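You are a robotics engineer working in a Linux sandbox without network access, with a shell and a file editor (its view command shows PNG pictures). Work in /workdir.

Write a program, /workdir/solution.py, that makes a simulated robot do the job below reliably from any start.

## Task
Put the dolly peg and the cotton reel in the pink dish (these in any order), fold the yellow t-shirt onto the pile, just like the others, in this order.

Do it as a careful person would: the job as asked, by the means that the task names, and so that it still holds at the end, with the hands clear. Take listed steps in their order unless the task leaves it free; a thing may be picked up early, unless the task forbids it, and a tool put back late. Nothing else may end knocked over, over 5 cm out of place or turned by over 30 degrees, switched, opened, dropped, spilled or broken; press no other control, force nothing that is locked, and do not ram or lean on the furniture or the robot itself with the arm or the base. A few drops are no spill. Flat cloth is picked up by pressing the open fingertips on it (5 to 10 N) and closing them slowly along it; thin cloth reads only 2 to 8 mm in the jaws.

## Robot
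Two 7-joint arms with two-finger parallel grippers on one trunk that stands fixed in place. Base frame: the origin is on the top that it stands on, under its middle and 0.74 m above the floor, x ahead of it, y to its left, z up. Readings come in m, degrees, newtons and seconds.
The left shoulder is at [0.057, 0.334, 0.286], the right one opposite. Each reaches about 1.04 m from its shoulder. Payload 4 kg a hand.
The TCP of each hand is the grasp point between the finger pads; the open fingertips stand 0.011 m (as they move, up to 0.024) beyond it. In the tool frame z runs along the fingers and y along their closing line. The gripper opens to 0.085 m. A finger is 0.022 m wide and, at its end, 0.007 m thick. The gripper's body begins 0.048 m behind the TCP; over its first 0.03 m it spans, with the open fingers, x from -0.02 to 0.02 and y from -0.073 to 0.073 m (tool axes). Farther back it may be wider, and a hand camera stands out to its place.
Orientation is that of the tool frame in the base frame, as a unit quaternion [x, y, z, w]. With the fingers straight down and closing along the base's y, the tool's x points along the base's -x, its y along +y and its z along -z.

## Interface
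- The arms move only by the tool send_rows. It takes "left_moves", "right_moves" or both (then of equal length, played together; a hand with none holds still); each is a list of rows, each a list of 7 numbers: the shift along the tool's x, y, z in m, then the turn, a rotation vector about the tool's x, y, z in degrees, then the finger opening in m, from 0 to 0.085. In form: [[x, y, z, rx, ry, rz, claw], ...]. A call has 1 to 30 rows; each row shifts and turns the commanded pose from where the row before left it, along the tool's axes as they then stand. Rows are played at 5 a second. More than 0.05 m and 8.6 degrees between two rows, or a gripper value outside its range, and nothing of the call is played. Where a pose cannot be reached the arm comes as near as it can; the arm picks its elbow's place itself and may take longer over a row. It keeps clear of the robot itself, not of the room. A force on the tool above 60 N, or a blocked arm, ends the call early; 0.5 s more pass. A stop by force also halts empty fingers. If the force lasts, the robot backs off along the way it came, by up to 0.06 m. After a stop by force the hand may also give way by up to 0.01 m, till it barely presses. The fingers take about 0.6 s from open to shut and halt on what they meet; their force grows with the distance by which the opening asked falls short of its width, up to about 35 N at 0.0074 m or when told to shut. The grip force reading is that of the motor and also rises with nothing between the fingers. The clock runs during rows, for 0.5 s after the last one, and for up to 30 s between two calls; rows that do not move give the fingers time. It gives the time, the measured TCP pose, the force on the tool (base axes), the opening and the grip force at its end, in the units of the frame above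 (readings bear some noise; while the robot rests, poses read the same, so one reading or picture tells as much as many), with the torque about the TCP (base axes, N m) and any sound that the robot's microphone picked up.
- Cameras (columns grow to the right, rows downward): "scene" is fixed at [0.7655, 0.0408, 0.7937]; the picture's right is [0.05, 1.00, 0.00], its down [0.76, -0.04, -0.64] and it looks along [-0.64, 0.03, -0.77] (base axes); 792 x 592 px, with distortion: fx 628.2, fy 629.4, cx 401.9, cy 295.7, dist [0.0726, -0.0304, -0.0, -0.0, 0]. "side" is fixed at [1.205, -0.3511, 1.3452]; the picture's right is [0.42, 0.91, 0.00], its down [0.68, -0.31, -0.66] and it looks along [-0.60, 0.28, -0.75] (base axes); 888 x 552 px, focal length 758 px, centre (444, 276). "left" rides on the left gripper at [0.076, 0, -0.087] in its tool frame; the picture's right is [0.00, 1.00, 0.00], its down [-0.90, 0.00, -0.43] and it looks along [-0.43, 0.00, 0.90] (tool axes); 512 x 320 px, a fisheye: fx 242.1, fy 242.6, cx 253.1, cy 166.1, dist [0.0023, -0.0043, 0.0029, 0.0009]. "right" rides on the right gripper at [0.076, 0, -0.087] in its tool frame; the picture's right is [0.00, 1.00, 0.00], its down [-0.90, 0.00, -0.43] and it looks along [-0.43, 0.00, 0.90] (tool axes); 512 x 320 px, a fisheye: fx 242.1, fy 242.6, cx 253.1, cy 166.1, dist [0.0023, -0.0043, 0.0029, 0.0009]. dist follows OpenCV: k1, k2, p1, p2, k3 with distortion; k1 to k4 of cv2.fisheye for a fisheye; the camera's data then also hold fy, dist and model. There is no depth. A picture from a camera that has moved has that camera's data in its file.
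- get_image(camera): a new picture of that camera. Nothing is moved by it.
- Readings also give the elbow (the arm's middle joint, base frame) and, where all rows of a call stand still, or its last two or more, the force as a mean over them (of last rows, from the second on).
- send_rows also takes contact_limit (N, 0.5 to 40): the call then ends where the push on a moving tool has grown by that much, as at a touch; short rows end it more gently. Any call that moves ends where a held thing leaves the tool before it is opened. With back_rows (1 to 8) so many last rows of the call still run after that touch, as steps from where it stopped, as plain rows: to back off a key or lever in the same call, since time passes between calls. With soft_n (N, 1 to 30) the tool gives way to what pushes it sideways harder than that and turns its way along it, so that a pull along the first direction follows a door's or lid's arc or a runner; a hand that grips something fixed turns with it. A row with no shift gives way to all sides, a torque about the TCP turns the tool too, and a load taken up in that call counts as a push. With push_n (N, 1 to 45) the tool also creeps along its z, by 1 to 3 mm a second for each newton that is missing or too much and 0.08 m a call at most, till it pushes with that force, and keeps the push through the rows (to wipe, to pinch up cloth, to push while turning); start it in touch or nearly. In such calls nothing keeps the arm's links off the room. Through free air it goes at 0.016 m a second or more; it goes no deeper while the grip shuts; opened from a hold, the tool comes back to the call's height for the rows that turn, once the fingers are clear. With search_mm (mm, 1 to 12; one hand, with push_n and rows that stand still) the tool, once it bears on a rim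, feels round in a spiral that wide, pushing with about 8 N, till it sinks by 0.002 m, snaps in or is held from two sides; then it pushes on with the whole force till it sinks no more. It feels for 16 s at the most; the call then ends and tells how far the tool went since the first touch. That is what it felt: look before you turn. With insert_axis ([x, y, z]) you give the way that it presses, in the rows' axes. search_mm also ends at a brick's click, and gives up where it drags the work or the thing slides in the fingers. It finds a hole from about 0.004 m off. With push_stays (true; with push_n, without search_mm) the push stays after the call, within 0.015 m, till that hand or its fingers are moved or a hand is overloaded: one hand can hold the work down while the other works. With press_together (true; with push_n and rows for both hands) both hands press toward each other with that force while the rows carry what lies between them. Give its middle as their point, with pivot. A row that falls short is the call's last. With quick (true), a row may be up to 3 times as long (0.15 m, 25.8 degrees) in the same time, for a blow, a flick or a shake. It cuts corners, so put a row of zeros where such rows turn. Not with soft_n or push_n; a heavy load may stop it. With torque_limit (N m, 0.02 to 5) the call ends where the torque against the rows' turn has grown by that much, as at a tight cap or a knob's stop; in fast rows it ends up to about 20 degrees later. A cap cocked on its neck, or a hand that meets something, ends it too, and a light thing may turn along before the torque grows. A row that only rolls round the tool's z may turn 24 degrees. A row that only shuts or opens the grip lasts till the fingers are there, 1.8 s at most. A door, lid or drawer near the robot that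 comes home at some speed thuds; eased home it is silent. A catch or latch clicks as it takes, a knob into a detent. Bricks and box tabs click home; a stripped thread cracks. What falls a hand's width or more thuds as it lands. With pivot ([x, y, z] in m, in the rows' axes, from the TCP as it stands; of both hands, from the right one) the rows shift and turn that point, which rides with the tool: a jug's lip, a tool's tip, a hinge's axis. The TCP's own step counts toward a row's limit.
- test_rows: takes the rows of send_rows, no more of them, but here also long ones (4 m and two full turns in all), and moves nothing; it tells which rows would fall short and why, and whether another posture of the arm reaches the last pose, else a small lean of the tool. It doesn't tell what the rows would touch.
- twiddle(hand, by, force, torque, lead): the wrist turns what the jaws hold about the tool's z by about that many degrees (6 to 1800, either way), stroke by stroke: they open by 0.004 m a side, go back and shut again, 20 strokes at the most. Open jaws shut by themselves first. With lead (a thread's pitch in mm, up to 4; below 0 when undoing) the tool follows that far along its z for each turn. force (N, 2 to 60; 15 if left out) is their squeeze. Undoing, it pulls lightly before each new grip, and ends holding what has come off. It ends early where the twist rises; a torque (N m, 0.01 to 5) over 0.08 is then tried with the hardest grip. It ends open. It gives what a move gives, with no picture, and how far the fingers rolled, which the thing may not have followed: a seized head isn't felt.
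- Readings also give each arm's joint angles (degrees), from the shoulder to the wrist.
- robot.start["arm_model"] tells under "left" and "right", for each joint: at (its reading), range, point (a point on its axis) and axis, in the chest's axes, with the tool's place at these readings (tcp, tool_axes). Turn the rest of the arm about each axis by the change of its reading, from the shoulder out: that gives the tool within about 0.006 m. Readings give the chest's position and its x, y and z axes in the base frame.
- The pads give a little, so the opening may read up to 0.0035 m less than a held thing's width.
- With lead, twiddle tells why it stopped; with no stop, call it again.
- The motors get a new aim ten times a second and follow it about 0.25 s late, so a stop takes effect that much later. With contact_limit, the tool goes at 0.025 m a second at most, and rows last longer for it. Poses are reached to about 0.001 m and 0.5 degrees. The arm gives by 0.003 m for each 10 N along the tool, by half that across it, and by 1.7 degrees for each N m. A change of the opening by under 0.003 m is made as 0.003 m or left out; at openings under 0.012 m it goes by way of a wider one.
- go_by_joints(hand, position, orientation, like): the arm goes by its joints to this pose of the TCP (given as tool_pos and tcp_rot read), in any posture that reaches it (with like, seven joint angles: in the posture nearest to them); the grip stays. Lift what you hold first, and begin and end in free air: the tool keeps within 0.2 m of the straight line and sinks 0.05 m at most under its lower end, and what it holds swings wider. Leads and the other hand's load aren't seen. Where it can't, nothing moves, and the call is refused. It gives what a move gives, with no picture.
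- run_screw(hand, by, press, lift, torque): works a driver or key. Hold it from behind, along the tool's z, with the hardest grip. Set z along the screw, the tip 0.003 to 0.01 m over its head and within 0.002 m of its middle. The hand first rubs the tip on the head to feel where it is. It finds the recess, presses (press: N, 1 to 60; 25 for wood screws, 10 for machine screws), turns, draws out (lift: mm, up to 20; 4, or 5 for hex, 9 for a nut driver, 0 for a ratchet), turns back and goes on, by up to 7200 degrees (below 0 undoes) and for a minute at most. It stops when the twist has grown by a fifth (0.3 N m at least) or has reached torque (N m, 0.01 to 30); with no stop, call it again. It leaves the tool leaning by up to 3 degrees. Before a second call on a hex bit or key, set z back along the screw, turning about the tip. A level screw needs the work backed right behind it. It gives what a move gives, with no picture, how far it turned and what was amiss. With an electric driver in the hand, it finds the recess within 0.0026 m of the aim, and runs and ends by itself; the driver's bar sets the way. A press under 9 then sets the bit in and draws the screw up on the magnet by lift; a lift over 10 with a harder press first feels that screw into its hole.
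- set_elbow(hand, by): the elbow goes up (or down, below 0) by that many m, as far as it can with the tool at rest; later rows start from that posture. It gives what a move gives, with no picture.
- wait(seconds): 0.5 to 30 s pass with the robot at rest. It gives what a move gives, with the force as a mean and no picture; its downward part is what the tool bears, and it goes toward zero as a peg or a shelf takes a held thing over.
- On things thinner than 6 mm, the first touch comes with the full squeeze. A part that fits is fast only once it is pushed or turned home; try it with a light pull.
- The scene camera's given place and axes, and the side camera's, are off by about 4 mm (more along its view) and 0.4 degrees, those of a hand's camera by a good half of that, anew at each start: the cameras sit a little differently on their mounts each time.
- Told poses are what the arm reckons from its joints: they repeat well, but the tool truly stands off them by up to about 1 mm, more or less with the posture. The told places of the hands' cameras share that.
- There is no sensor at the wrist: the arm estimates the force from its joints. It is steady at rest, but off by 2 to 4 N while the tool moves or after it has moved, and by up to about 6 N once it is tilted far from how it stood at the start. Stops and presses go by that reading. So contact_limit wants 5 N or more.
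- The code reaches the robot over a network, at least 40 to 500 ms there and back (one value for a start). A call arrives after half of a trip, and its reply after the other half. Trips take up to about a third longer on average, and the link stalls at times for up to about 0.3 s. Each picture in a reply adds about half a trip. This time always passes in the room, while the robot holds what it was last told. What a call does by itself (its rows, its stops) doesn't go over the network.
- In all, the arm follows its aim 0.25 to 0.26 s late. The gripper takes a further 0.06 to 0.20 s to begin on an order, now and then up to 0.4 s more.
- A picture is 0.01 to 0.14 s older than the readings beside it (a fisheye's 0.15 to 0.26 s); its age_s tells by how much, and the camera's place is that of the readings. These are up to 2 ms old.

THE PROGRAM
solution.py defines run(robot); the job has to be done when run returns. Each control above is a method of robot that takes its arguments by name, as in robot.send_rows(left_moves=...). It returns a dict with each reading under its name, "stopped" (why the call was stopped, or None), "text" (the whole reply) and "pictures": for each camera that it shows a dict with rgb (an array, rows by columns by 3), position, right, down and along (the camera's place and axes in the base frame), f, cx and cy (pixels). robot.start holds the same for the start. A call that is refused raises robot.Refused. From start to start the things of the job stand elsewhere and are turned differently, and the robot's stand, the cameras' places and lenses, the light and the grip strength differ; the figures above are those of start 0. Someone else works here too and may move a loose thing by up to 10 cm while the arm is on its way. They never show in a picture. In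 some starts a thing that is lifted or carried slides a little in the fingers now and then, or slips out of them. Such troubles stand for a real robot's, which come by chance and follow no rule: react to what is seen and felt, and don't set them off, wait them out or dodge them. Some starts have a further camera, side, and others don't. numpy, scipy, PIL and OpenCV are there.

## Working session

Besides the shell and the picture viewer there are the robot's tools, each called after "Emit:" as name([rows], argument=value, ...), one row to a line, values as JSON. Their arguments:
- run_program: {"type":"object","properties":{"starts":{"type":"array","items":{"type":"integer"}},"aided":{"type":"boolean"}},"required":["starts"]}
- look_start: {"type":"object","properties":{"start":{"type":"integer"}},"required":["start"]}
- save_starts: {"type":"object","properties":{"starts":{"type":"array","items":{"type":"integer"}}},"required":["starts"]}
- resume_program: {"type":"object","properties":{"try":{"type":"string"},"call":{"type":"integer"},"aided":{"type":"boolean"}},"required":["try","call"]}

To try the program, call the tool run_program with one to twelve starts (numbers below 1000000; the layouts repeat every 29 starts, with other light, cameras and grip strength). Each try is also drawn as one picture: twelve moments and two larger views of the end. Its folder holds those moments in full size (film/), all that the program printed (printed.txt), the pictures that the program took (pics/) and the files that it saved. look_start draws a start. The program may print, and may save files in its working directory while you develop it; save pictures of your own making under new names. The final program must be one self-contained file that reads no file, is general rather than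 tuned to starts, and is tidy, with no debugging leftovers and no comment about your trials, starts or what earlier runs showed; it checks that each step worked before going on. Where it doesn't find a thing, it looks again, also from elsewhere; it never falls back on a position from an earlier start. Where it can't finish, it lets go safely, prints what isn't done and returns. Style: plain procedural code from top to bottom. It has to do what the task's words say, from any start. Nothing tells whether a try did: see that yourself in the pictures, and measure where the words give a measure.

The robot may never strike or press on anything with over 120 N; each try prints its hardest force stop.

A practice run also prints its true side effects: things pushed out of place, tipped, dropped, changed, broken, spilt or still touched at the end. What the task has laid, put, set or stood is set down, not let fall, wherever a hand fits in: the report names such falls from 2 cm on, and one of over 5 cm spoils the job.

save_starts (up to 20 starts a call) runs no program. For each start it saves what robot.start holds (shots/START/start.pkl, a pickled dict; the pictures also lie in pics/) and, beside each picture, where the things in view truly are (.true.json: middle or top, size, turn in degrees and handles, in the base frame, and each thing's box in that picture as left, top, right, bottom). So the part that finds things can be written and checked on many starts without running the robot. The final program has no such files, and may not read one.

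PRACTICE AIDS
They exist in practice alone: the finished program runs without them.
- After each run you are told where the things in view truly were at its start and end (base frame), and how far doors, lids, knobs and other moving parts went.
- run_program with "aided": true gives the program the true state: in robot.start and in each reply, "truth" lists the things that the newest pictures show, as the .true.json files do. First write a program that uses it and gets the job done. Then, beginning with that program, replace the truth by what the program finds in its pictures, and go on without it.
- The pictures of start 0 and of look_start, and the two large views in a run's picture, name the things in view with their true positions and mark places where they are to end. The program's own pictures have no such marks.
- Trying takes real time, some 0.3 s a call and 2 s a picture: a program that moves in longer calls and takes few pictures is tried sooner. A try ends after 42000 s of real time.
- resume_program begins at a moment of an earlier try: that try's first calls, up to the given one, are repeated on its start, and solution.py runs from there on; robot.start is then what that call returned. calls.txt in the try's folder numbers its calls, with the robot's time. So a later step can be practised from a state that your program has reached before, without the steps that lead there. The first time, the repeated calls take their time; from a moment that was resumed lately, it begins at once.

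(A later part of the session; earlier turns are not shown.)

```bash
cd /workdir && wc -l sol/*.py && cat sol/1_motion.py
```

```text
  284 sol/1_motion.py
  166 sol/2_sight.py
  348 sol/3_things.py
  576 sol/4_cloth.py
   61 sol/9_run.py
  104 sol/dev.py
    3 sol/variants.py
 1542 total
"""Put the dolly peg and the cotton reel in the dish, then fold the t-shirt onto the pile.

A hand's pose is [x, y, z, heading, lean x, lean y]: the place of the shut fingertips, the
direction of the hand's camera (the jaws close across it) and how the fingers lean from
straight down, in radians. A flat thing's frame is (origin, angle of its second axis).
"""
import cv2
import numpy as np
from scipy.spatial.transform import Rotation

HANDS = ("left", "right")
OTHER = {"left": "right", "right": "left"}
SIDE = {"left": 1.0, "right": -1.0}
SHOULDER = {"left": np.array([0.06, 0.334, 0.286]), "right": np.array([0.06, -0.334, 0.286])}
TRUNK = np.array([-0.03, 0.0])
UPPER_ARM, FOREARM, HAND, TIP = 0.4208, 0.3143, 0.334, 0.024

# Balls that stand for a hand: place in the tool frame from the fingertips, and radius.
HAND_BALLS = np.array([
    [0, 0, -0.02, 0.02], [0, 0.035, -0.08, 0.03], [0, -0.035, -0.08, 0.03],
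    [0, 0, -0.14, 0.045], [0, 0, -0.2, 0.045], [0, 0, -0.27, 0.048], [0, 0, -HAND, 0.052],
    [0.076, 0, -0.115, 0.022], [0.055, 0.02, -0.2, 0.033], [0.055, -0.02, -0.2, 0.033]])
RADII = np.r_[HAND_BALLS[:, 3], [0.046] * 4, [0.056], [0.046] * 4, [0.056], [0.047] * 4]
PITCHES = np.radians(np.arange(-52, 53, 4))

now = {}  # what is known at present: readings, grips, pictures and the things found


# ---------------------------------------------------------------- geometry

def unit(angle):
    return np.array([np.cos(angle), np.sin(angle)])


def bearing(vector):
    return np.arctan2(vector[1], vector[0])


def wrap(angle, period=2 * np.pi):
    return (angle + period / 2) % period - period / 2


def place(frame, points):
    """Base coordinates of points given across and along a flat thing."""
    origin, angle = frame
    return origin + np.asarray(points) @ np.array([unit(angle - np.pi / 2), unit(angle)])


def local(frame, points):
    origin, angle = frame
    return (np.asarray(points) - origin) @ np.array([unit(angle - np.pi / 2), unit(angle)]).T


def rectangle(size):
    return np.array([[1, 1], [1, -1], [-1, -1], [-1, 1]]) * np.array(size) / 2


def gap_to(frame, size, points):
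    """How far points lie outside a rectangle (below zero inside it)."""
    out = np.abs(local(frame, points)) - np.array(size) / 2
    return np.linalg.norm(np.maximum(out, 0), axis=-1) + np.minimum(out.max(axis=-1), 0)


# ---------------------------------------------------------------- the arms

def rotation(poses):
    poses = np.atleast_2d(poses)
    zero = np.zeros(len(poses))
    lean = Rotation.from_rotvec(np.c_[poses[:, 5], -poses[:, 4], zero])
    return lean * Rotation.from_quat(np.c_[np.cos(poses[:, 3] / 2), np.sin(poses[:, 3] / 2), zero, zero])


def note(reply):
    """Keep the readings of a reply, with each hand's pose in this program's terms."""
    now["reply"] = reply
    for hand in HANDS:
        turn = Rotation.from_quat(reply[hand + "_tcp_rot"])
        axis = turn.apply([0, 0, 1])
        tip = np.array(reply[hand + "_tool_pos"]) + TIP * axis
        lean = np.arccos(np.clip(-axis[2], -1, 1)) * unit(bearing(axis))
        camera = (Rotation.from_rotvec([-lean[1], lean[0], 0]) * turn).apply([1, 0, 0])
        outward = bearing(tip - HAND * axis - SHOULDER[hand])
        now[hand] = np.r_[tip, outward + wrap(bearing(camera) - outward), lean]
    return reply


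def skeleton(hand, poses):
    """Centres of the balls that stand for an arm with its elbow up, for each pose."""
    poses = np.atleast_2d(poses)
    axes = rotation(poses).as_matrix()
    balls = poses[:, None, :3] + np.einsum("nij,kj->nki", axes, HAND_BALLS[:, :3])
    shoulder, wrist = SHOULDER[hand], balls[:, 6]
    span = wrist - shoulder
    flat, far = np.linalg.norm(span[:, :2], axis=1) + 1e-9, np.linalg.norm(span, axis=1)
    opening = (UPPER_ARM ** 2 + far ** 2 - FOREARM ** 2) / (2 * UPPER_ARM * far)
    rise = np.arctan2(span[:, 2], flat) + np.arccos(np.clip(opening, -1, 1))
    elbow = shoulder + UPPER_ARM * np.c_[span[:, :2] * (np.cos(rise) / flat)[:, None], np.sin(rise)]
    share = np.arange(1, 6)[None, :, None] / 5
    column = shoulder * np.c_[np.ones((4, 2)), [0.75, 0.5, 0.25, 0.05]]
    return np.concatenate([balls, wrist[:, None] + (elbow - wrist)[:, None] * share,
                           elbow[:, None] + (shoulder - elbow)[:, None] * share,
                           np.broadcast_to(column, (len(poses), 4, 3))], axis=1)


def strain(hand, poses, other_pose=None):
    """Cost of poses for nearing a joint limit, the robot, the table or a wall; 1 is tight."""
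    poses = np.atleast_2d(poses)
    balls = skeleton(hand, poses)
    wrist, elbow = balls[:, 6], balls[:, 14]
    span = wrist - SHOULDER[hand]
    far = np.linalg.norm(span, axis=1)
    forearm, (camera, _, fingers) = (wrist - elbow) / FOREARM, rotation(poses).as_matrix().transpose(2, 0, 1)
    bend = np.arccos(np.clip(np.sum(forearm * fingers, axis=1), -1, 1))
    outward = np.arctan2(span[:, 1], span[:, 0])
    droop = np.sum(np.cross(forearm, fingers)[:, :2] * unit(outward + np.pi / 2).T, axis=1)
    twist = np.arctan2(np.sum(np.cross(camera, forearm) * fingers, axis=1), np.sum(camera * forearm, axis=1))
    roll = poses[:, 3] - outward
    roll += wrap(twist - roll) * np.clip(droop / 0.3, 0, 1)
    excess = [(far - 0.70) / 0.022, (0.29 - far) / 0.025, (bend - 1.85) / 0.14, (0.25 - droop) / 0.4,
              (0.16 - np.linalg.norm(span[:, :2], axis=1)) / 0.06, (np.abs(roll) - 2.5) / 0.4]
    cost = sum(np.maximum(term, 0) ** 2 for term in excess)

    def crowding(gaps, wanted):
        return np.maximum(1 - gaps.reshape(len(poses), -1).min(axis=1) / wanted, 0) ** 2

    def between(mine, fixed, radii):
        squares = (mine ** 2).sum(-1)[..., None] + (fixed ** 2).sum(-1) - 2 * mine @ fixed.T
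        return np.sqrt(np.maximum(squares, 0)) - RADII[:mine.shape[1], None] - radii

    moving, radii = balls[:, :19], RADII[:19]
    others = skeleton(OTHER[hand], now[OTHER[hand]] if other_pose is None else other_pose)[0]
    cost += 3 * crowding(between(moving, others, RADII), 0.05)
    cost += 3 * crowding(between(balls[:, :10], balls[0, 19:], RADII[19:]), 0.035)
    cost += 3 * crowding(np.linalg.norm(moving[..., :2] - TRUNK, axis=2) - radii - 0.035, 0.04)
    cost += 3 * crowding(moving[:, 1:, 2] - radii[1:], 0.025)
    low, high = now["room"]
    inside = np.minimum(moving[..., :2] - low, high - moving[..., :2]).min(axis=2)
    return cost + 3 * crowding(inside - radii, 0.03)


def easiest(hand, poses, other_pose=None, extra=0.0):
    """The least strained of some poses, upright ones first, and its cost."""
    poses = np.asarray(poses)
    cost = strain(hand, poses, other_pose) + 0.6 * (poses[:, 4:] ** 2).sum(axis=1) + extra
    return poses[np.argmin(cost)].copy(), cost.min()


def level_poses(point, headings, pitches=PITCHES):
    """Poses at a point that keep both fingertips equally high, either way round."""
    return np.array([[*point, heading, *(pitch * unit(heading))]
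                     for given in headings for heading in wrap(given, np.pi) + np.pi * np.array([-1, 0, 1])
                     for pitch in pitches])


def relax(hand, pose, before, other_pose):
    """The pose with the lean, not far from the one before, that eases the arm most."""
    steps = np.radians([-27, -19, -12, -7, -3, 0, 3, 7, 12, 19, 27])
    change = np.stack(np.meshgrid(steps, steps), axis=-1).reshape(-1, 2)
    poses = np.c_[np.tile(pose[:4], (len(change), 1)), before[4:6] + change]
    return easiest(hand, poses, other_pose, 0.6 * (change ** 2).sum(axis=1))[0]


def plan(ways, start=None):
    """Poses and openings, close together, along the hands' ways.

    A way is a list of (target, opening). A target is [x, y, z], with a heading, or with a
    heading and a lean; None keeps the pose or the opening.
    """
    last = {hand: np.r_[(start or now)[hand], now["grip"][hand]] for hand in HANDS}
    track = [dict(last)]
    for leg in zip(*ways.values()):
        begin, goal, given = dict(last), {}, {}
        for hand, (target, opening) in zip(ways, leg):
            target = last[hand][:6] if target is None else np.asarray(target, float)
            goal[hand] = np.r_[target, last[hand][len(target):6], last[hand][6] if opening is None else opening]
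            given[hand] = len(target) == 6
        parts = max(max(np.linalg.norm(goal[hand][:3] - begin[hand][:3]) / 0.08,
                        abs(goal[hand][3] - begin[hand][3]) / 0.5, 1) for hand in ways)
        for share in np.linspace(0, 1, int(np.ceil(parts)) + 1)[1:]:
            ahead = {hand: begin[hand] + share * (goal[hand] - begin[hand]) for hand in ways}
            for hand in ways:
                pose = ahead[hand][:6]
                if not given[hand]:
                    pose = relax(hand, pose, last[hand], last[OTHER[hand]][:6])
                elif share < 1 and strain(hand, pose, last[OTHER[hand]][:6])[0] > 0.6:
                    pose = relax(hand, pose, pose, last[OTHER[hand]][:6])
                last[hand] = np.r_[pose, goal[hand][6]]
            track.append(dict(last))
    return {hand: np.array([step[hand] for step in track]) for hand in ways}


def in_rows(tracks, pace):
    """The tracks in steps that fit a row, and the rows for these steps."""
    rows_needed = 0
    for track in tracks.values():
        turns = rotation(track)
        tcp = track[:, :3] - TIP * turns.apply([0, 0, 1])
        rows_needed = np.maximum(rows_needed, np.maximum(
            np.linalg.norm(np.diff(tcp, axis=0), axis=1) / pace, (turns[:-1].inv() * turns[1:]).magnitude() / 0.135))
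    clock = np.r_[0, np.cumsum(rows_needed + 1e-3)]
    ticks = np.linspace(0, clock[-1], int(np.ceil(clock[-1])) + 1)
    steps, rows = {}, {}
    for hand, track in tracks.items():
        poses = np.array([np.interp(ticks, clock, column) for column in track[:, :6].T]).T
        steps[hand] = np.c_[poses, track[np.minimum(np.searchsorted(clock, ticks), len(track) - 1), 6]]
        turns = rotation(poses)
        shifts = turns[:-1].inv().apply(np.diff(poses[:, :3] - TIP * turns.apply([0, 0, 1]), axis=0))
        rows[hand] = np.c_[shifts, np.degrees((turns[:-1].inv() * turns[1:]).as_rotvec()), steps[hand][1:, 6]]
    return steps, rows


def move(robot, ways, pace=0.045, **options):
    """Play the ways of one or both hands, passing over steps out of reach; true if they got to their ends."""
    tracks = plan(ways)
    for _ in range(8):
        steps, rows = in_rows(tracks, pace)
        reply = note(robot.send_rows(**{hand + "_moves": rows[hand][:30].tolist() for hand in ways}, **options))
        misses = sum(np.linalg.norm((steps[hand][1:31, :6] - now[hand]) * [1, 1, 1, 0.05, 0.05, 0.05], axis=1)
                     for hand in ways)
        short = misses[-1] > 0.012 * len(ways)
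        reached = 1 + np.argmin(misses) if short else len(misses)
        for hand in ways:
            now["grip"][hand] = steps[hand][reached, 6]
        last = len(steps[hand]) - 1
        if reply["stopped"] or reached == last:
            return not reply["stopped"] and not short
        tracks = {hand: np.vstack([np.r_[now[hand], now["grip"][hand]], steps[hand][min(reached + 1 + 3 * short, last):]])
                  for hand in ways}
    return False


def set_grip(robot, openings, **options):
    """Stand still and take each hand through its list of openings."""
    rows = {hand + "_moves": [[0, 0, 0, 0, 0, 0, float(width)] for width in widths]
            for hand, widths in openings.items()}
    for hand, widths in openings.items():
        now["grip"][hand] = widths[-1]
    return not note(robot.send_rows(**rows, **options))["stopped"]


def width_in(hand):
    return now["reply"][hand + "_opening"]


def raised(pose, by):
    return np.asarray(pose, float) + np.r_[0, 0, by, np.zeros(len(pose) - 3)]


def at_height(pose, height):
    return raised(pose, height - pose[2])


def lower(robot, hand, pose):
    """Bring a hand gently down to a pose; false if it bears on something on the way."""
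    idle = now["reply"][hand + "_force"][2]
    move(robot, {hand: [(pose, None)]}, contact_limit=8)
    for _ in range(14):  # the arm's own drag can pass for a touch, so the force at rest decides
        if now[hand][2] < pose[2] + 0.003 or now["reply"][hand + "_force"][2] > idle + 8:
            break
        move(robot, {hand: [(at_height(pose, max(pose[2], now[hand][2] - 0.004)), None)]})
    return now[hand][2] < pose[2] + 0.006


def rest_pose(hand):
    return np.array([0.46, SIDE[hand] * 0.26, 0.36, 0.0, 0.0, 0.0])


def stand_up(robot, hand, pose):
    """Bring a free hand to a pose high over the table, with the elbow up and the wrist unwound."""
    outward = bearing(skeleton(hand, pose)[0, 6] - SHOULDER[hand])
    swing, roll = -SIDE[hand] * np.degrees([outward, pose[3] - outward])
    try:
        note(robot.go_by_joints(hand=hand, position=(pose[:3] - TIP * rotation(pose).apply([0, 0, 1])[0]).tolist(),
                                orientation=rotation(pose).as_quat()[0].tolist(), like=[swing, 10, 0, 95, 0, 75, roll]))
    except robot.Refused:
        move(robot, {hand: [(pose, None)]})


def unwind(robot):
    """Set right each raised arm whose elbow has sunk to the side or whose wrist has rolled over."""
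    for hand in HANDS:
        angles = now["reply"][hand + "_joint angles"]
        if now[hand][2] > 0.17 and (abs(angles[2]) > 25 or abs(angles[4]) > 90 or angles[5] < 0):
            stand_up(robot, hand, now[hand])
```

```bash
cd /workdir && cat sol/2_sight.py
```

```text
# ---------------------------------------------------------------- seeing

# Hue from, hue to (0 to 180) and least saturation, once the table is made grey.
COLOURS = {"yellow": (19, 34, 140), "pink": (150, 178, 45), "teal": (70, 96, 70),
           "blue": (97, 125, 55), "wood": (8, 28, 50), "any": (0, 180, 60)}
TABLE_SIZE = (0.71, 1.39)


def pixels_of(picture, points):
    """Where points fall in a hand camera's picture, and whether they are in view."""
    ray = points - np.asarray(picture["position"], np.float32)
    x, y, z = (ray @ np.asarray(picture[axis], np.float32) for axis in ("right", "down", "along"))
    off = np.hypot(x, y) + 1e-9
    angle = np.arctan2(off, z)
    scale = angle * np.polyval([*picture["dist"][::-1], 1], angle ** 2) / off
    column, row = x * scale * picture["f"] + picture["cx"], y * scale * picture["fy"] + picture["cy"]
    height, width = picture["rgb"].shape[:2]
    seen = (angle < 1.05) & (column > 1) & (column < width - 2) & (row > 1) & (row < height - 2)
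    return column.astype(np.float32), row.astype(np.float32), seen


def take_picture(robot, hand):
    """A hand camera's picture with the table made grey and the robot's own parts marked."""
    picture = dict(robot.get_image(camera=hand)["pictures"][hand])
    rgb = picture["rgb"].astype(np.float32)
    if hand not in now["gain"]:
        patch = np.stack(np.meshgrid(np.arange(0.12, 0.43, 0.01), SIDE[hand] * np.arange(-0.2, 0.38, 0.01), [0]), -1)
        column, row, seen = pixels_of(picture, patch.reshape(-1, 3))
        samples = rgb[row[seen].astype(int), column[seen].astype(int)]
        dimmest = samples.min(axis=1)
        now["gain"][hand] = 190 / np.median(samples[dimmest >= np.percentile(dimmest, 75)], axis=0)
    picture["rgb"] = np.clip(rgb * now["gain"][hand], 0, 255).astype(np.uint8)
    hsv = cv2.cvtColor(cv2.blur(picture["rgb"], (3, 3)), cv2.COLOR_RGB2HSV)
    hidden = (hsv[..., 2] < 75) & (hsv[..., 1] < 110)
    _, labels = cv2.connectedComponents(cv2.morphologyEx(hidden.astype(np.uint8), cv2.MORPH_OPEN, np.ones((3, 3))))
    hidden = cv2.dilate((hidden & np.isin(labels, labels[-3][labels[-3] > 0])).astype(np.uint8), np.ones((7, 7)))
    pose, half = now[hand], width_in(hand) / 2
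    for sign in (1, -1):
        finger = np.array([[x, sign * y, z] for x in (-0.013, 0.013) for y in (half - 0.002, half + 0.011)
                           for z in (0.002, -0.05)])
        column, row, _ = pixels_of(picture, pose[:3] + rotation(pose).apply(finger))
        cv2.fillConvexPoly(hidden, cv2.convexHull(np.c_[column, row].astype(np.int32)), 1)
    balls = np.r_[skeleton(OTHER[hand], now[OTHER[hand]])[0], skeleton(hand, pose)[0, 15:]]
    for centre, radius in zip(balls, np.r_[RADII, RADII[15:]]):
        ray = centre - picture["position"]
        if ray @ picture["along"] > 0.2 * np.linalg.norm(ray):
            side = np.cross(ray, picture["down"])
            rim = np.array([side, np.cross(ray, side)])
            rim = unit(np.arange(0, 6.28, 0.4)).T @ (rim / np.linalg.norm(rim, axis=1)[:, None])
            column, row, _ = pixels_of(picture, centre + 1.1 * radius * rim)
            cv2.fillPoly(hidden, [np.c_[column, row].astype(np.int32)], 1)
    picture["hidden"] = hidden
    return picture


def from_above(picture, centre, reach, height, cell):
    """The picture laid onto a level plane around a centre; rows run along x, columns along y."""
    reach = np.broadcast_to(reach, 2)
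    x, y = (np.arange(c - r, c + r, cell, dtype=np.float32) for c, r in zip(centre, reach))
    points = np.stack(np.broadcast_arrays(x[:, None], y[None], np.float32(height)), axis=-1)
    column, row, seen = pixels_of(picture, points)
    rgb = cv2.remap(picture["rgb"], column, row, cv2.INTER_LINEAR)
    seen &= cv2.remap(picture["hidden"], column, row, cv2.INTER_NEAREST) == 0
    low, high = now["table"]
    on_table = ((points[..., :2] > low) & (points[..., :2] < high)).all(axis=-1)
    return {"rgb": rgb, "hsv": cv2.cvtColor(rgb, cv2.COLOR_RGB2HSV), "xy": points[..., :2],
            "seen": seen, "known": seen & on_table, "cell": cell}


def coloured(view, *names):
    hue, saturation, value = np.moveaxis(view["hsv"], -1, 0)
    mask = np.zeros(hue.shape, bool)
    for name in names:
        first, last, least = COLOURS[name]
        mask |= (hue >= first) & (hue <= last) & (saturation >= least)
    return mask & (value > 35) & (saturation > 125 - 0.4 * value) & view["known"]


def grown(view, mask, by):
    size = 2 * max(int(round(abs(by) / view["cell"])), 1) + 1
    disc = cv2.getStructuringElement(cv2.MORPH_ELLIPSE, (size, size))
    return (cv2.dilate if by > 0 else cv2.erode)(mask.astype(np.uint8), disc) > 0


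def blobs(view, mask, least_area):
    """The connected parts of a mask that are large enough, largest first."""
    count, labels, stats, _ = cv2.connectedComponentsWithStats(mask.astype(np.uint8))
    order = sorted(range(1, count), key=lambda k: -stats[k, cv2.CC_STAT_AREA])
    return [labels == k for k in order if stats[k, cv2.CC_STAT_AREA] * view["cell"] ** 2 >= least_area]


def box_of(points):
    """Frame (second axis along the longer side) and size of the least rectangle round points."""
    centre, size, degrees = cv2.minAreaRect(np.asarray(points * 1000, np.float32))
    angle = np.radians(degrees + (90 if size[1] > size[0] else 0))
    return (np.array(centre) / 1000, angle), np.sort(size) / 1000


def painted(view, outline):
    """The mask of an outline given in base coordinates."""
    mask = np.zeros(view["known"].shape, np.uint8)
    corners = (outline - view["xy"][0, 0])[:, ::-1] / view["cell"]
    return cv2.fillPoly(mask, [np.round(corners * 8).astype(np.int32)], 1, shift=3) > 0


def overlap(view, mask, outline):
    shape = painted(view, outline) & view["known"]
    return (shape & mask).sum() / max((shape | mask).sum(), 1)


def match(view, mask, outline, angles, traced=0):
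    """The frame in which an outline covers a mask best, and how well (up to 1).

    With traced, only the rim along so many of the outline's first points counts.
    """
    cell = view["cell"]
    evidence = cv2.GaussianBlur(np.where(mask, 1.0, -1.0 * view["known"]).astype(np.float32), (0, 0), 0.004 / cell)
    best = (-np.inf, None)
    for angle in angles:
        corners = place((np.zeros(2), angle), outline) / cell
        low = np.floor(corners.min(axis=0) - 0.03 / cell)
        stamp, rim = np.zeros((2, *(corners.max(axis=0) + 0.03 / cell - low + 1).astype(int)), np.uint8)
        corners = np.round((corners - low)[:, ::-1] * 8).astype(np.int32)
        stamp = cv2.fillPoly(stamp, [corners], 255, cv2.LINE_AA, 3).astype(np.float32) / 255
        if traced:
            stamp = (2 * stamp - 1) * cv2.polylines(rim, [corners[:traced]], False, 1, int(0.05 / cell), shift=3)
        score = cv2.filter2D(evidence, -1, stamp / np.abs(stamp).sum(), anchor=(0, 0), borderType=cv2.BORDER_CONSTANT)
        spot = np.unravel_index(np.argmax(score), score.shape)
        if score[spot] > best[0]:
            best = (score[spot], (view["xy"][spot] - low * cell, angle))
    return best[1], best[0] if traced else overlap(view, mask, place(best[1], outline))


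def edge_profile(views, axis, band):
    """Places along an axis and how sharp a long, straight edge runs across each."""
    profiles = []
    for view in views:
        shade = cv2.GaussianBlur(np.log(view["rgb"].astype(np.float32) + 10), (0, 0), 0.7)
        step = np.roll(shade, 2, axis) - np.roll(shade, -2, axis)
        step -= (np.roll(step, 4, axis) + np.roll(step, -4, axis)) / 2
        plain = grown(view, view["seen"] & ~coloured(view, "yellow", "pink", "teal"), -0.025)
        across = view["xy"][..., 1 - axis]
        usable = plain & (across > band[0]) & (across < band[1])
        median = np.ma.median(np.ma.masked_where(np.dstack([~usable] * 3), step), axis=1 - axis)
        strength = np.ma.sqrt((median ** 2).sum(axis=-1))
        profiles.append(np.ma.masked_where(usable.sum(axis=1 - axis) * view["cell"] < 0.2, strength))
    places = np.moveaxis(views[0]["xy"][..., axis], axis, 0)[:, 0]
    return places.astype(float), np.ma.stack(profiles).mean(axis=0).filled(0)


def measure_table(pictures):
    """Keep the corners of the table's top, and of the room that the arms may use over it."""
    now["table"] = (np.full(2, -np.inf), np.full(2, np.inf))
    views = [from_above(picture, (0.25, 0), (0.5, 1.15), 0, 0.004) for picture in pictures]
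    x, sharp = edge_profile(views, 0, (-0.35, 0.35))
    edges = np.flatnonzero((x > 0.3) & (sharp > 0.07))
    front = x[edges[0] + np.argmax(sharp[edges[0]:edges[0] + 7])] if len(edges) else 0.5
    y, sharp = edge_profile(views, 1, (front - 0.55, front - 0.01))
    pairs = np.sqrt(sharp + 0.01)
    pairs = pairs[:, None] * pairs * (np.abs(y - y[:, None] - TABLE_SIZE[1]) < 0.018) * (y[:, None] < -0.37) * (y > 0.37)
    right, left = y[list(np.unravel_index(np.argmax(pairs), pairs.shape))]
    floor = np.mean([coloured(view, "wood")[view["xy"][..., 0] > front].sum() for view in views]) * 0.004 ** 2
    now["table"] = (np.array([front - TABLE_SIZE[0], right]), np.array([front, left]))
    now["room"] = (now["table"][0] - 0.02, now["table"][1] + [0.25 if floor > 0.02 else 0.02, 0.03])
```

```bash
cd /workdir && cat sol/3_things.py
```

```text
# ---------------------------------------------------------------- finding things

DISH_SIZE, DISH_RIM = (0.10, 0.15), 0.035
PILE_SIZE, PACKET_SIZE, PILE_TOP = (0.168, 0.208), (0.176, 0.217), 0.042  # its flat top, and its outline
HEIGHT = {"peg": 0.008, "reel": 0.021, "dish": DISH_RIM, "pile": PILE_TOP, "shirt": 0.025}
POSTS = np.concatenate([centre[:2] + 0.052 * unit(np.arange(0, 6.28, 0.3)).T for centre in (*SHOULDER.values(), TRUNK)])


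def survey(robot):
    """Raise both hands, measure the table and keep the pictures for finding things."""
    for hand in sorted(HANDS, key=lambda name: SIDE[name] * now[name][1]):
        stand_up(robot, hand, rest_pose(hand))
    for outward in (False, True):
        low, high = now["table"]
        extent = {"left": high[1], "right": -low[1]}
        ways = {hand: [([0.42, SIDE[hand] * (max(extent[hand] - 0.4, 0.1) if outward else 0.26), 0.38, 0], 0.0)]
                for hand in HANDS}
        move(robot, ways)
        now["pictures"] += [take_picture(robot, hand) for hand in HANDS]
        measure_table(now["pictures"])
    rest(robot, HANDS)


def rest(robot, hands):
    hands = [hand for hand in hands if np.abs(now[hand] - rest_pose(hand)).max() > 0.02]
    if hands:
        move(robot, {hand: [(at_height(now[hand][:3], max(now[hand][2], 0.14)), None), (rest_pose(hand), None)]
                     for hand in hands})
        unwind(robot)


def spot(picture, name, centre, reach, cell):
    """Frame of a thing in one picture and how fully it shows, or None."""
    view = from_above(picture, centre, reach, HEIGHT[name], cell)
    if name in ("peg", "reel"):
        large = sum(blobs(view, coloured(view, "yellow", "pink", "teal"), 0.003), np.zeros_like(view["known"])) > 0
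        mask = coloured(view, "wood", "blue", "yellow") & ~grown(view, large, 0.005)
        mask = grown(view, grown(view, grown(view, mask, 0.003), -0.006), 0.003) & grown(view, view["known"], -0.004)
        found = []
        for blob in blobs(view, mask, 0.0005):
            frame, size = box_of(view["xy"][blob])
            blue = (blob & coloured(view, "blue")).sum() / blob.sum()
            low, high = now["table"]
            if (frame[0] < low + [0.08, 0.012]).any() or (frame[0] > high - 0.008).any() or size[1] > 0.13:
                continue
            if "dish" in now and gap_to(now["dish"], DISH_SIZE, frame[0]) < 0:
                continue
            if name == "peg" and blue < 0.05 and size[1] > 0.06 and size[0] < 0.03:
                found.append((frame, 1 - abs(size[1] - 0.096) * 10 - abs(size[0] - 0.016) * 20))
            if name == "reel" and 0.022 < size[0] < 0.05 and (blue > 0.05 or size[1] < 0.065):
                found.append((frame, 0.8 + min(blue, 0.2) - abs(size[0] - 0.034) * 20))
        return max(found, key=lambda entry: entry[1], default=None)
    colour = {"dish": "pink", "pile": "teal", "shirt": "yellow"}[name]
    parts = blobs(view, coloured(view, colour), 0.002 if name == "dish" else 0.008)
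    if not parts:
        return None
    mask = grown(view, grown(view, parts[0], 0.02), -0.02)
    frame, size = box_of(view["xy"][mask])
    if name == "shirt":
        return frame, (grown(view, mask, 0.01) & view["known"]).sum() / grown(view, mask, 0.01).sum()
    view = from_above(picture, frame[0], 0.2, HEIGHT[name], 0.002)
    mask = grown(view, grown(view, coloured(view, colour), 0.004), -0.004)
    if name == "dish":
        points = view["xy"][grown(view, mask, -0.003)]
        mask = painted(view, cv2.convexHull(points.astype(np.float32))[:, 0]) & view["known"] | mask if len(points) else mask
    outline = rectangle(DISH_SIZE if name == "dish" else PILE_SIZE)
    frame, _ = match(view, mask, outline, np.radians(np.arange(0, 180, 9)))
    frame, fit = match(view, mask, outline, frame[1] + np.radians(np.arange(-6, 6.1, 1.5)))
    shape = painted(view, place(frame, outline))
    return frame, fit * (shape & view["known"]).sum() / shape.sum()


def look_pose(hand, point, height, other_pose=None):
    """Pose in which a hand's camera stands about that high over a point, and its cost."""
    outward = bearing(point[:2] - SHOULDER[hand][:2])
    poses = []
    for heading in outward + np.radians([0, -30, 30, -60, 60]):
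        for lean in ([0.0, 0.0], *(np.radians(tilt) * unit(outward) for tilt in (-30, -15, 15, 30, 45))):
            pose = np.r_[0, 0, 0, heading, lean]
            gaze, camera = rotation(pose).apply([[-0.2, 0, 0.98], [0.076, 0, -0.111]])
            pose[:3] = np.r_[point[:2], 0] - gaze * height - camera
            poses.append(pose)
    return easiest(hand, poses, other_pose, 0.1 * (np.array(poses)[:, 3] - outward) ** 2)


def look_at(robot, hand, point, height):
    pose, cost = look_pose(hand, point, height)
    if cost < 1.5:
        first = [(at_height(now[hand][:3], 0.13), None)] if now[hand][2] < 0.09 else []
        move(robot, {hand: first + [(pose, 0.0)]})
    return take_picture(robot, hand)


def nearest_hand(point):
    return "left" if point[1] > 0 else "right"


def find(robot, name):
    """Frame of a thing, from the pictures at hand or from new ones, checked by a near look."""
    low, high = now["table"]
    lookouts = [(x, y) for x in (0.3, 0.08) for y in np.linspace(low[1] + 0.2, high[1] - 0.2, 4)]
    pictures = now["pictures"]
    for lookout in [None, *lookouts]:
        if lookout is not None:
            rest(robot, [OTHER[nearest_hand(lookout)]])
            pictures = [look_at(robot, nearest_hand(lookout), np.array(lookout), 0.45)]
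        found = [spot(picture, name, (low + high) / 2, (high - low) / 2, 0.003) for picture in pictures]
        for frame, _ in sorted(filter(None, found), key=lambda entry: -entry[1])[:2]:
            hand = nearest_hand(frame[0])
            rest(robot, [OTHER[hand]])
            for _ in range(3):
                picture = look_at(robot, hand, frame[0], 0.3 if name in ("peg", "reel", "dish") else 0.42)
                near = spot(picture, name, frame[0], 0.25, 0.002)
                if near is None:
                    break
                moved, frame = np.linalg.norm(near[0][0] - frame[0]), near[0]
                log('near', name, near)
                if near[1] > 0.55 and moved < 0.05:
                    now["latest"] = picture
                    return frame
    return None


def find_pile(robot):
    """The pile's frame, with its second axis running from the collar to the fold."""
    frame = find(robot, "pile")
    if frame is None:
        return None
    view = from_above(now["latest"], frame[0], 0.18, PILE_TOP, 0.0015)
    shade = np.log(view["rgb"][..., 1].astype(np.float32) + 5)
    lines = np.abs(cv2.GaussianBlur(shade, (0, 0), 1.5) - cv2.GaussianBlur(shade, (0, 0), 5))
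    inner = grown(view, coloured(view, "teal"), -0.014)
    across, along = np.moveaxis(local(frame, view["xy"]), -1, 0)
    marks = [lines[inner & (np.abs(across) < 0.055) & (sign * along > 0.04)].mean() for sign in (-1, 1)]
    return frame[0], frame[1] + (0 if marks[0] > marks[1] else np.pi)


# ---------------------------------------------------------------- the peg, the reel and the dish

# Place in the dish (across, along), opening to come down with, and the width in the jaws.
SMALL = {"reel": ((0.017, 0.027), 0.058, 0.031), "peg": ((-0.017, -0.008), 0.042, 0.015)}
CARRY_HEIGHT = 0.053


def plan_carry(name, frame, dish, hands=HANDS):
    """Hand and poses to take a small thing and to set it in the dish, with the same pitch."""
    view = from_above(now["latest"], frame[0], 0.1, 0.015, 0.004)
    clutter = view["xy"][coloured(view, "any")]
    clutter = clutter[gap_to(frame, (0.03, 0.11) if name == "peg" else (0.055, 0.055), clutter) > 0]
    lying = name == "peg" or coloured(view, "blue")[gap_to(frame, (0.012, 0.012), view["xy"]) < 0].mean() > 0.7
    grasps = [frame[1]] if lying else np.radians(np.arange(0, 180, 15))
    sets = [dish[1]] if name == "peg" else dish[1] + np.radians([60, 75, 90, 105, 120])
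    choices = []
    for hand in hands:
        for pitch in np.radians(np.arange(-45, 46, 7.5)):
            takes = level_poses([*frame[0], 0.004], grasps, [pitch])
            fingers = frame[0] + 0.034 * np.array([unit(takes[:, 3] + turn).T for turn in (np.pi / 2, -np.pi / 2)])
            room = np.linalg.norm(fingers[:, :, None] - clutter, axis=-1).min(axis=(0, 2), initial=1)
            idle = rest_pose(OTHER[hand])
            take, cost = easiest(hand, takes, idle, np.maximum(1 - room / 0.025, 0) ** 2 * 2 + 0.02 * takes[:, 3] ** 2)
            puts = level_poses([*place(dish, SMALL[name][0]), 0.009], sets, [pitch])
            put, more = easiest(hand, puts, idle, 0.03 * (puts[:, 3] - take[3]) ** 2)
            choices.append((cost + more + 0.8 * (hand != nearest_hand(frame[0] + dish[0])), hand, take, put))
    return min(choices, key=lambda choice: choice[0])[1:]


def follow(pose, old, new):
    """A pose carried along with a thing from one frame to another."""
    turn = new[1] - old[1]
    lean = np.linalg.norm(pose[4:]) * unit(bearing(pose[4:]) + turn)
    return np.r_[place(new, local(old, pose[:2])), pose[2], pose[3] + turn, lean]


def same_way(frame, like):
    """A symmetric thing's frame, turned by half a turn if that brings it nearer to another."""
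    return frame[0], like[1] + wrap(frame[1] - like[1], np.pi)


def contents(picture, dish):
    """Area of the wood and thread that show inside the dish."""
    view = from_above(picture, dish[0], 0.12, 0.015, 0.0015)
    inside = gap_to(dish, DISH_SIZE, view["xy"]) < -0.004
    return (grown(view, coloured(view, "wood", "blue", "yellow"), -0.0015) & inside).sum() * view["cell"] ** 2


def find_dish(robot):
    """Measure the dish anew and keep its frame."""
    frame = None
    if "dish" in now:
        hand = nearest_hand(now["dish"][0])
        now["latest"] = look_at(robot, hand, now["dish"][0], 0.3)
        found = spot(now["latest"], "dish", now["dish"][0], 0.25, 0.002)
        frame = found[0] if found and found[1] > 0.75 else None
    frame = frame or find(robot, "dish")
    if frame is not None:
        now["dish"] = same_way(frame, now.get("dish", frame))
    return frame is not None


def take_small(robot, name, frame):
    """Grasp the peg or the reel; gives the hand and the pose to set it down in, or None."""
    opening, width = SMALL[name][1:]
    hand, take, put = plan_carry(name, frame, now["dish"])
    rest(robot, [OTHER[hand]])
    for height in (0.13, 0.06):
        move(robot, {hand: [(at_height(take, height), opening)]})
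        now["latest"] = take_picture(robot, hand)
        seen = spot(now["latest"], name, frame[0], 0.16, 0.001)
        if seen is None or np.linalg.norm(seen[0][0] - frame[0]) > 0.02:
            return None
        if height > 0.1:
            frame = seen[0]
            _, take, put = plan_carry(name, frame, now["dish"], [hand])
    if lower(robot, hand, take):
        set_grip(robot, {hand: [0.0, 0.0]})
        if width - 0.008 < width_in(hand) < width + 0.014:
            return hand, put
        set_grip(robot, {hand: [opening]})
    move(robot, {hand: [(at_height(now[hand], 0.13), None)]})
    return None


def set_in_dish(robot, name, hand, put):
    """Carry what the hand holds low over the table and set it down in the dish."""
    width = width_in(hand)
    move(robot, {hand: [(at_height(now[hand], CARRY_HEIGHT), None)]}, pace=0.02)
    for height in (CARRY_HEIGHT, 0.17, 0.17, 0.17):
        if width_in(hand) < width - 0.007:
            break
        move(robot, {hand: [(at_height(put, height), None)]}, pace=0.03)
        seen = spot(take_picture(robot, hand), "dish", now["dish"][0], 0.3, 0.002)
        if seen and np.linalg.norm(seen[0][0] - now["dish"][0]) < 0.012:
            break
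        if seen and seen[1] > 0.5 and height > CARRY_HEIGHT:
            dish = same_way(seen[0], now["dish"])
            put, now["dish"] = follow(put, now["dish"], dish), dish
    if now[hand][2] > CARRY_HEIGHT + 0.02:
        move(robot, {hand: [(at_height(put, CARRY_HEIGHT), None)]}, pace=0.03)
    if width_in(hand) > width - 0.007:
        lower(robot, hand, put)
    set_grip(robot, {hand: [width + 0.011] * 2})
    move(robot, {hand: [(at_height(now[hand], 0.07), None), (at_height(now[hand], 0.13), 0.0)]}, pace=0.025)


def put_in_dish(robot, name):
    """Put the peg or the reel in the dish and see that it lies there."""
    for _ in range(6):
        if not find_dish(robot):
            return False
        before = contents(now["latest"], now["dish"])
        frame = find(robot, name)
        if frame is None:
            return False
        held = take_small(robot, name, frame)
        if held:
            set_in_dish(robot, name, *held)
            rest(robot, [held[0]])
            if find_dish(robot) and contents(now["latest"], now["dish"]) > before + 0.0003:
                return True
        rest(robot, HANDS)
        now["pictures"] = [take_picture(robot, hand) for hand in HANDS] + now["pictures"][2:]
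    return False


def dish_way_gap(start, goal, obstacles):
    """Least gap between the dish, sliding from one frame to another, and some points."""
    return min(gap_to((start[0] + share * (goal[0] - start[0]), start[1] + share * (goal[1] - start[1])),
                      DISH_SIZE, obstacles).min() for share in np.linspace(0.15, 1, 7))


def plan_slide(goals, costs):
    """Hand, rim grip and goal for sliding the dish to the best of some frames."""
    dish, choices = now["dish"], []
    for goal, cost in zip(goals, costs):
        for hand in HANDS:
            for rim, along in (((0.047, -0.025), 0), ((-0.047, -0.025), 0), ((0.01, -0.072), np.pi / 2)):
                grips = level_poses([*place(dish, rim), 0.022], [dish[1] + along], np.radians([-30, -15, 0, 15, 30]))
                idle = rest_pose(OTHER[hand])
                middle = ((dish[0] + goal[0]) / 2, (dish[1] + goal[1]) / 2)
                later = sum(strain(hand, [follow(grip, dish, frame) for grip in grips], idle) for frame in (middle, goal))
                grip, total = easiest(hand, grips, idle, later + 0.03 * grips[:, 3] ** 2)
                choices.append((cost + total + 0.8 * (hand != nearest_hand(dish[0] + goal[0])), hand, grip, goal))
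    return min(choices, key=lambda choice: choice[0])[1:]


def slide_dish(robot, goals, costs):
    """Slide the dish by its rim to one of some frames and see that it got there."""
    for _ in range(4):
        hand, grip, goal = plan_slide(goals, costs)
        rest(robot, [OTHER[hand]])
        move(robot, {hand: [(at_height(grip, 0.14), 0.026)]})
        seen = spot(take_picture(robot, hand), "dish", now["dish"][0], 0.25, 0.002)
        if seen and np.linalg.norm(seen[0][0] - now["dish"][0]) < 0.01:
            move(robot, {hand: [(at_height(grip, 0.055), None)]})
            if lower(robot, hand, grip):
                set_grip(robot, {hand: [0.012, 0.0, 0.0]})
                now["dish stood"].append(now["dish"])
                move(robot, {hand: [(raised(follow(grip, now["dish"], goal), 0.001), None)]}, pace=0.018)
                now["dish"] = (goal[0] + now[hand][:2] - follow(grip, now["dish"], goal)[:2], goal[1])
                set_grip(robot, {hand: [0.024] * 2})
            move(robot, {hand: [(at_height(now[hand], 0.07), None), (at_height(now[hand], 0.13), 0.0)]}, pace=0.025)
        rest(robot, [hand])
        if not find_dish(robot):
            return False
        if np.linalg.norm(now["dish"][0] - goal[0]) < 0.02 and abs(now["dish"][1] - goal[1]) < 0.2:
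            return True
    return False


def make_room(robot, zone, shirt):
    """Slide the dish out of a zone (frame and size), clear of the points of the shirt."""
    dish, (low, high) = now["dish"], now["table"]
    rim, corners = rectangle(DISH_SIZE), place(now["pile"], rectangle(PACKET_SIZE))
    if gap_to(*zone, place(dish, rim)).min() > 0.03:
        return True
    obstacles = np.concatenate([shirt, POSTS, *np.linspace(corners, np.roll(corners, 1, axis=0), 12)])
    options = []
    for x in np.arange(0.1, high[0], 0.025):
        for y in np.arange(low[1] + 0.05, high[1], 0.025):
            for turn in np.radians([0, -30, 30, -60, 60, -90, 90]):
                goal = (np.array([x, y]), dish[1] + turn)
                corners = place(goal, rim)
                if (corners > low + 0.012).all() and (corners < high - 0.012).all():
                    clear = min(gap_to(*zone, corners).min(), 0.07)
                    options.append((25 * (0.07 - clear) + np.linalg.norm(goal[0] - dish[0]) + 0.1 * abs(turn), goal))
    options.sort(key=lambda option: option[0])
    free = []
    for cost, goal in options:
        fresh = all(np.linalg.norm(goal[0] - other[0]) + 0.07 * abs(goal[1] - other[1]) > 0.05 for _, other in free)
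        if fresh and dish_way_gap(dish, goal, obstacles) > 0.012:
            free.append((cost, goal))
            if len(free) == 20:
                break
    return bool(free) and slide_dish(robot, [goal for _, goal in free], [cost for cost, _ in free])


def bring_dish_back(robot, shirt=None):
    """Slide the dish back the way it came, unless points of the shirt lie near that way."""
    stops = [now["dish"], *now["dish stood"][::-1]]
    if shirt is not None and any(dish_way_gap(*leg, shirt) < 0.03 for leg in zip(stops, stops[1:])):
        return False
    if len(stops) > 1 and not (find_dish(robot) and all(slide_dish(robot, [stop], [0]) for stop in stops[1:])):
        del now["dish stood"][len(stops) - 1:]
        return False
    now["dish stood"].clear()
    return True
```

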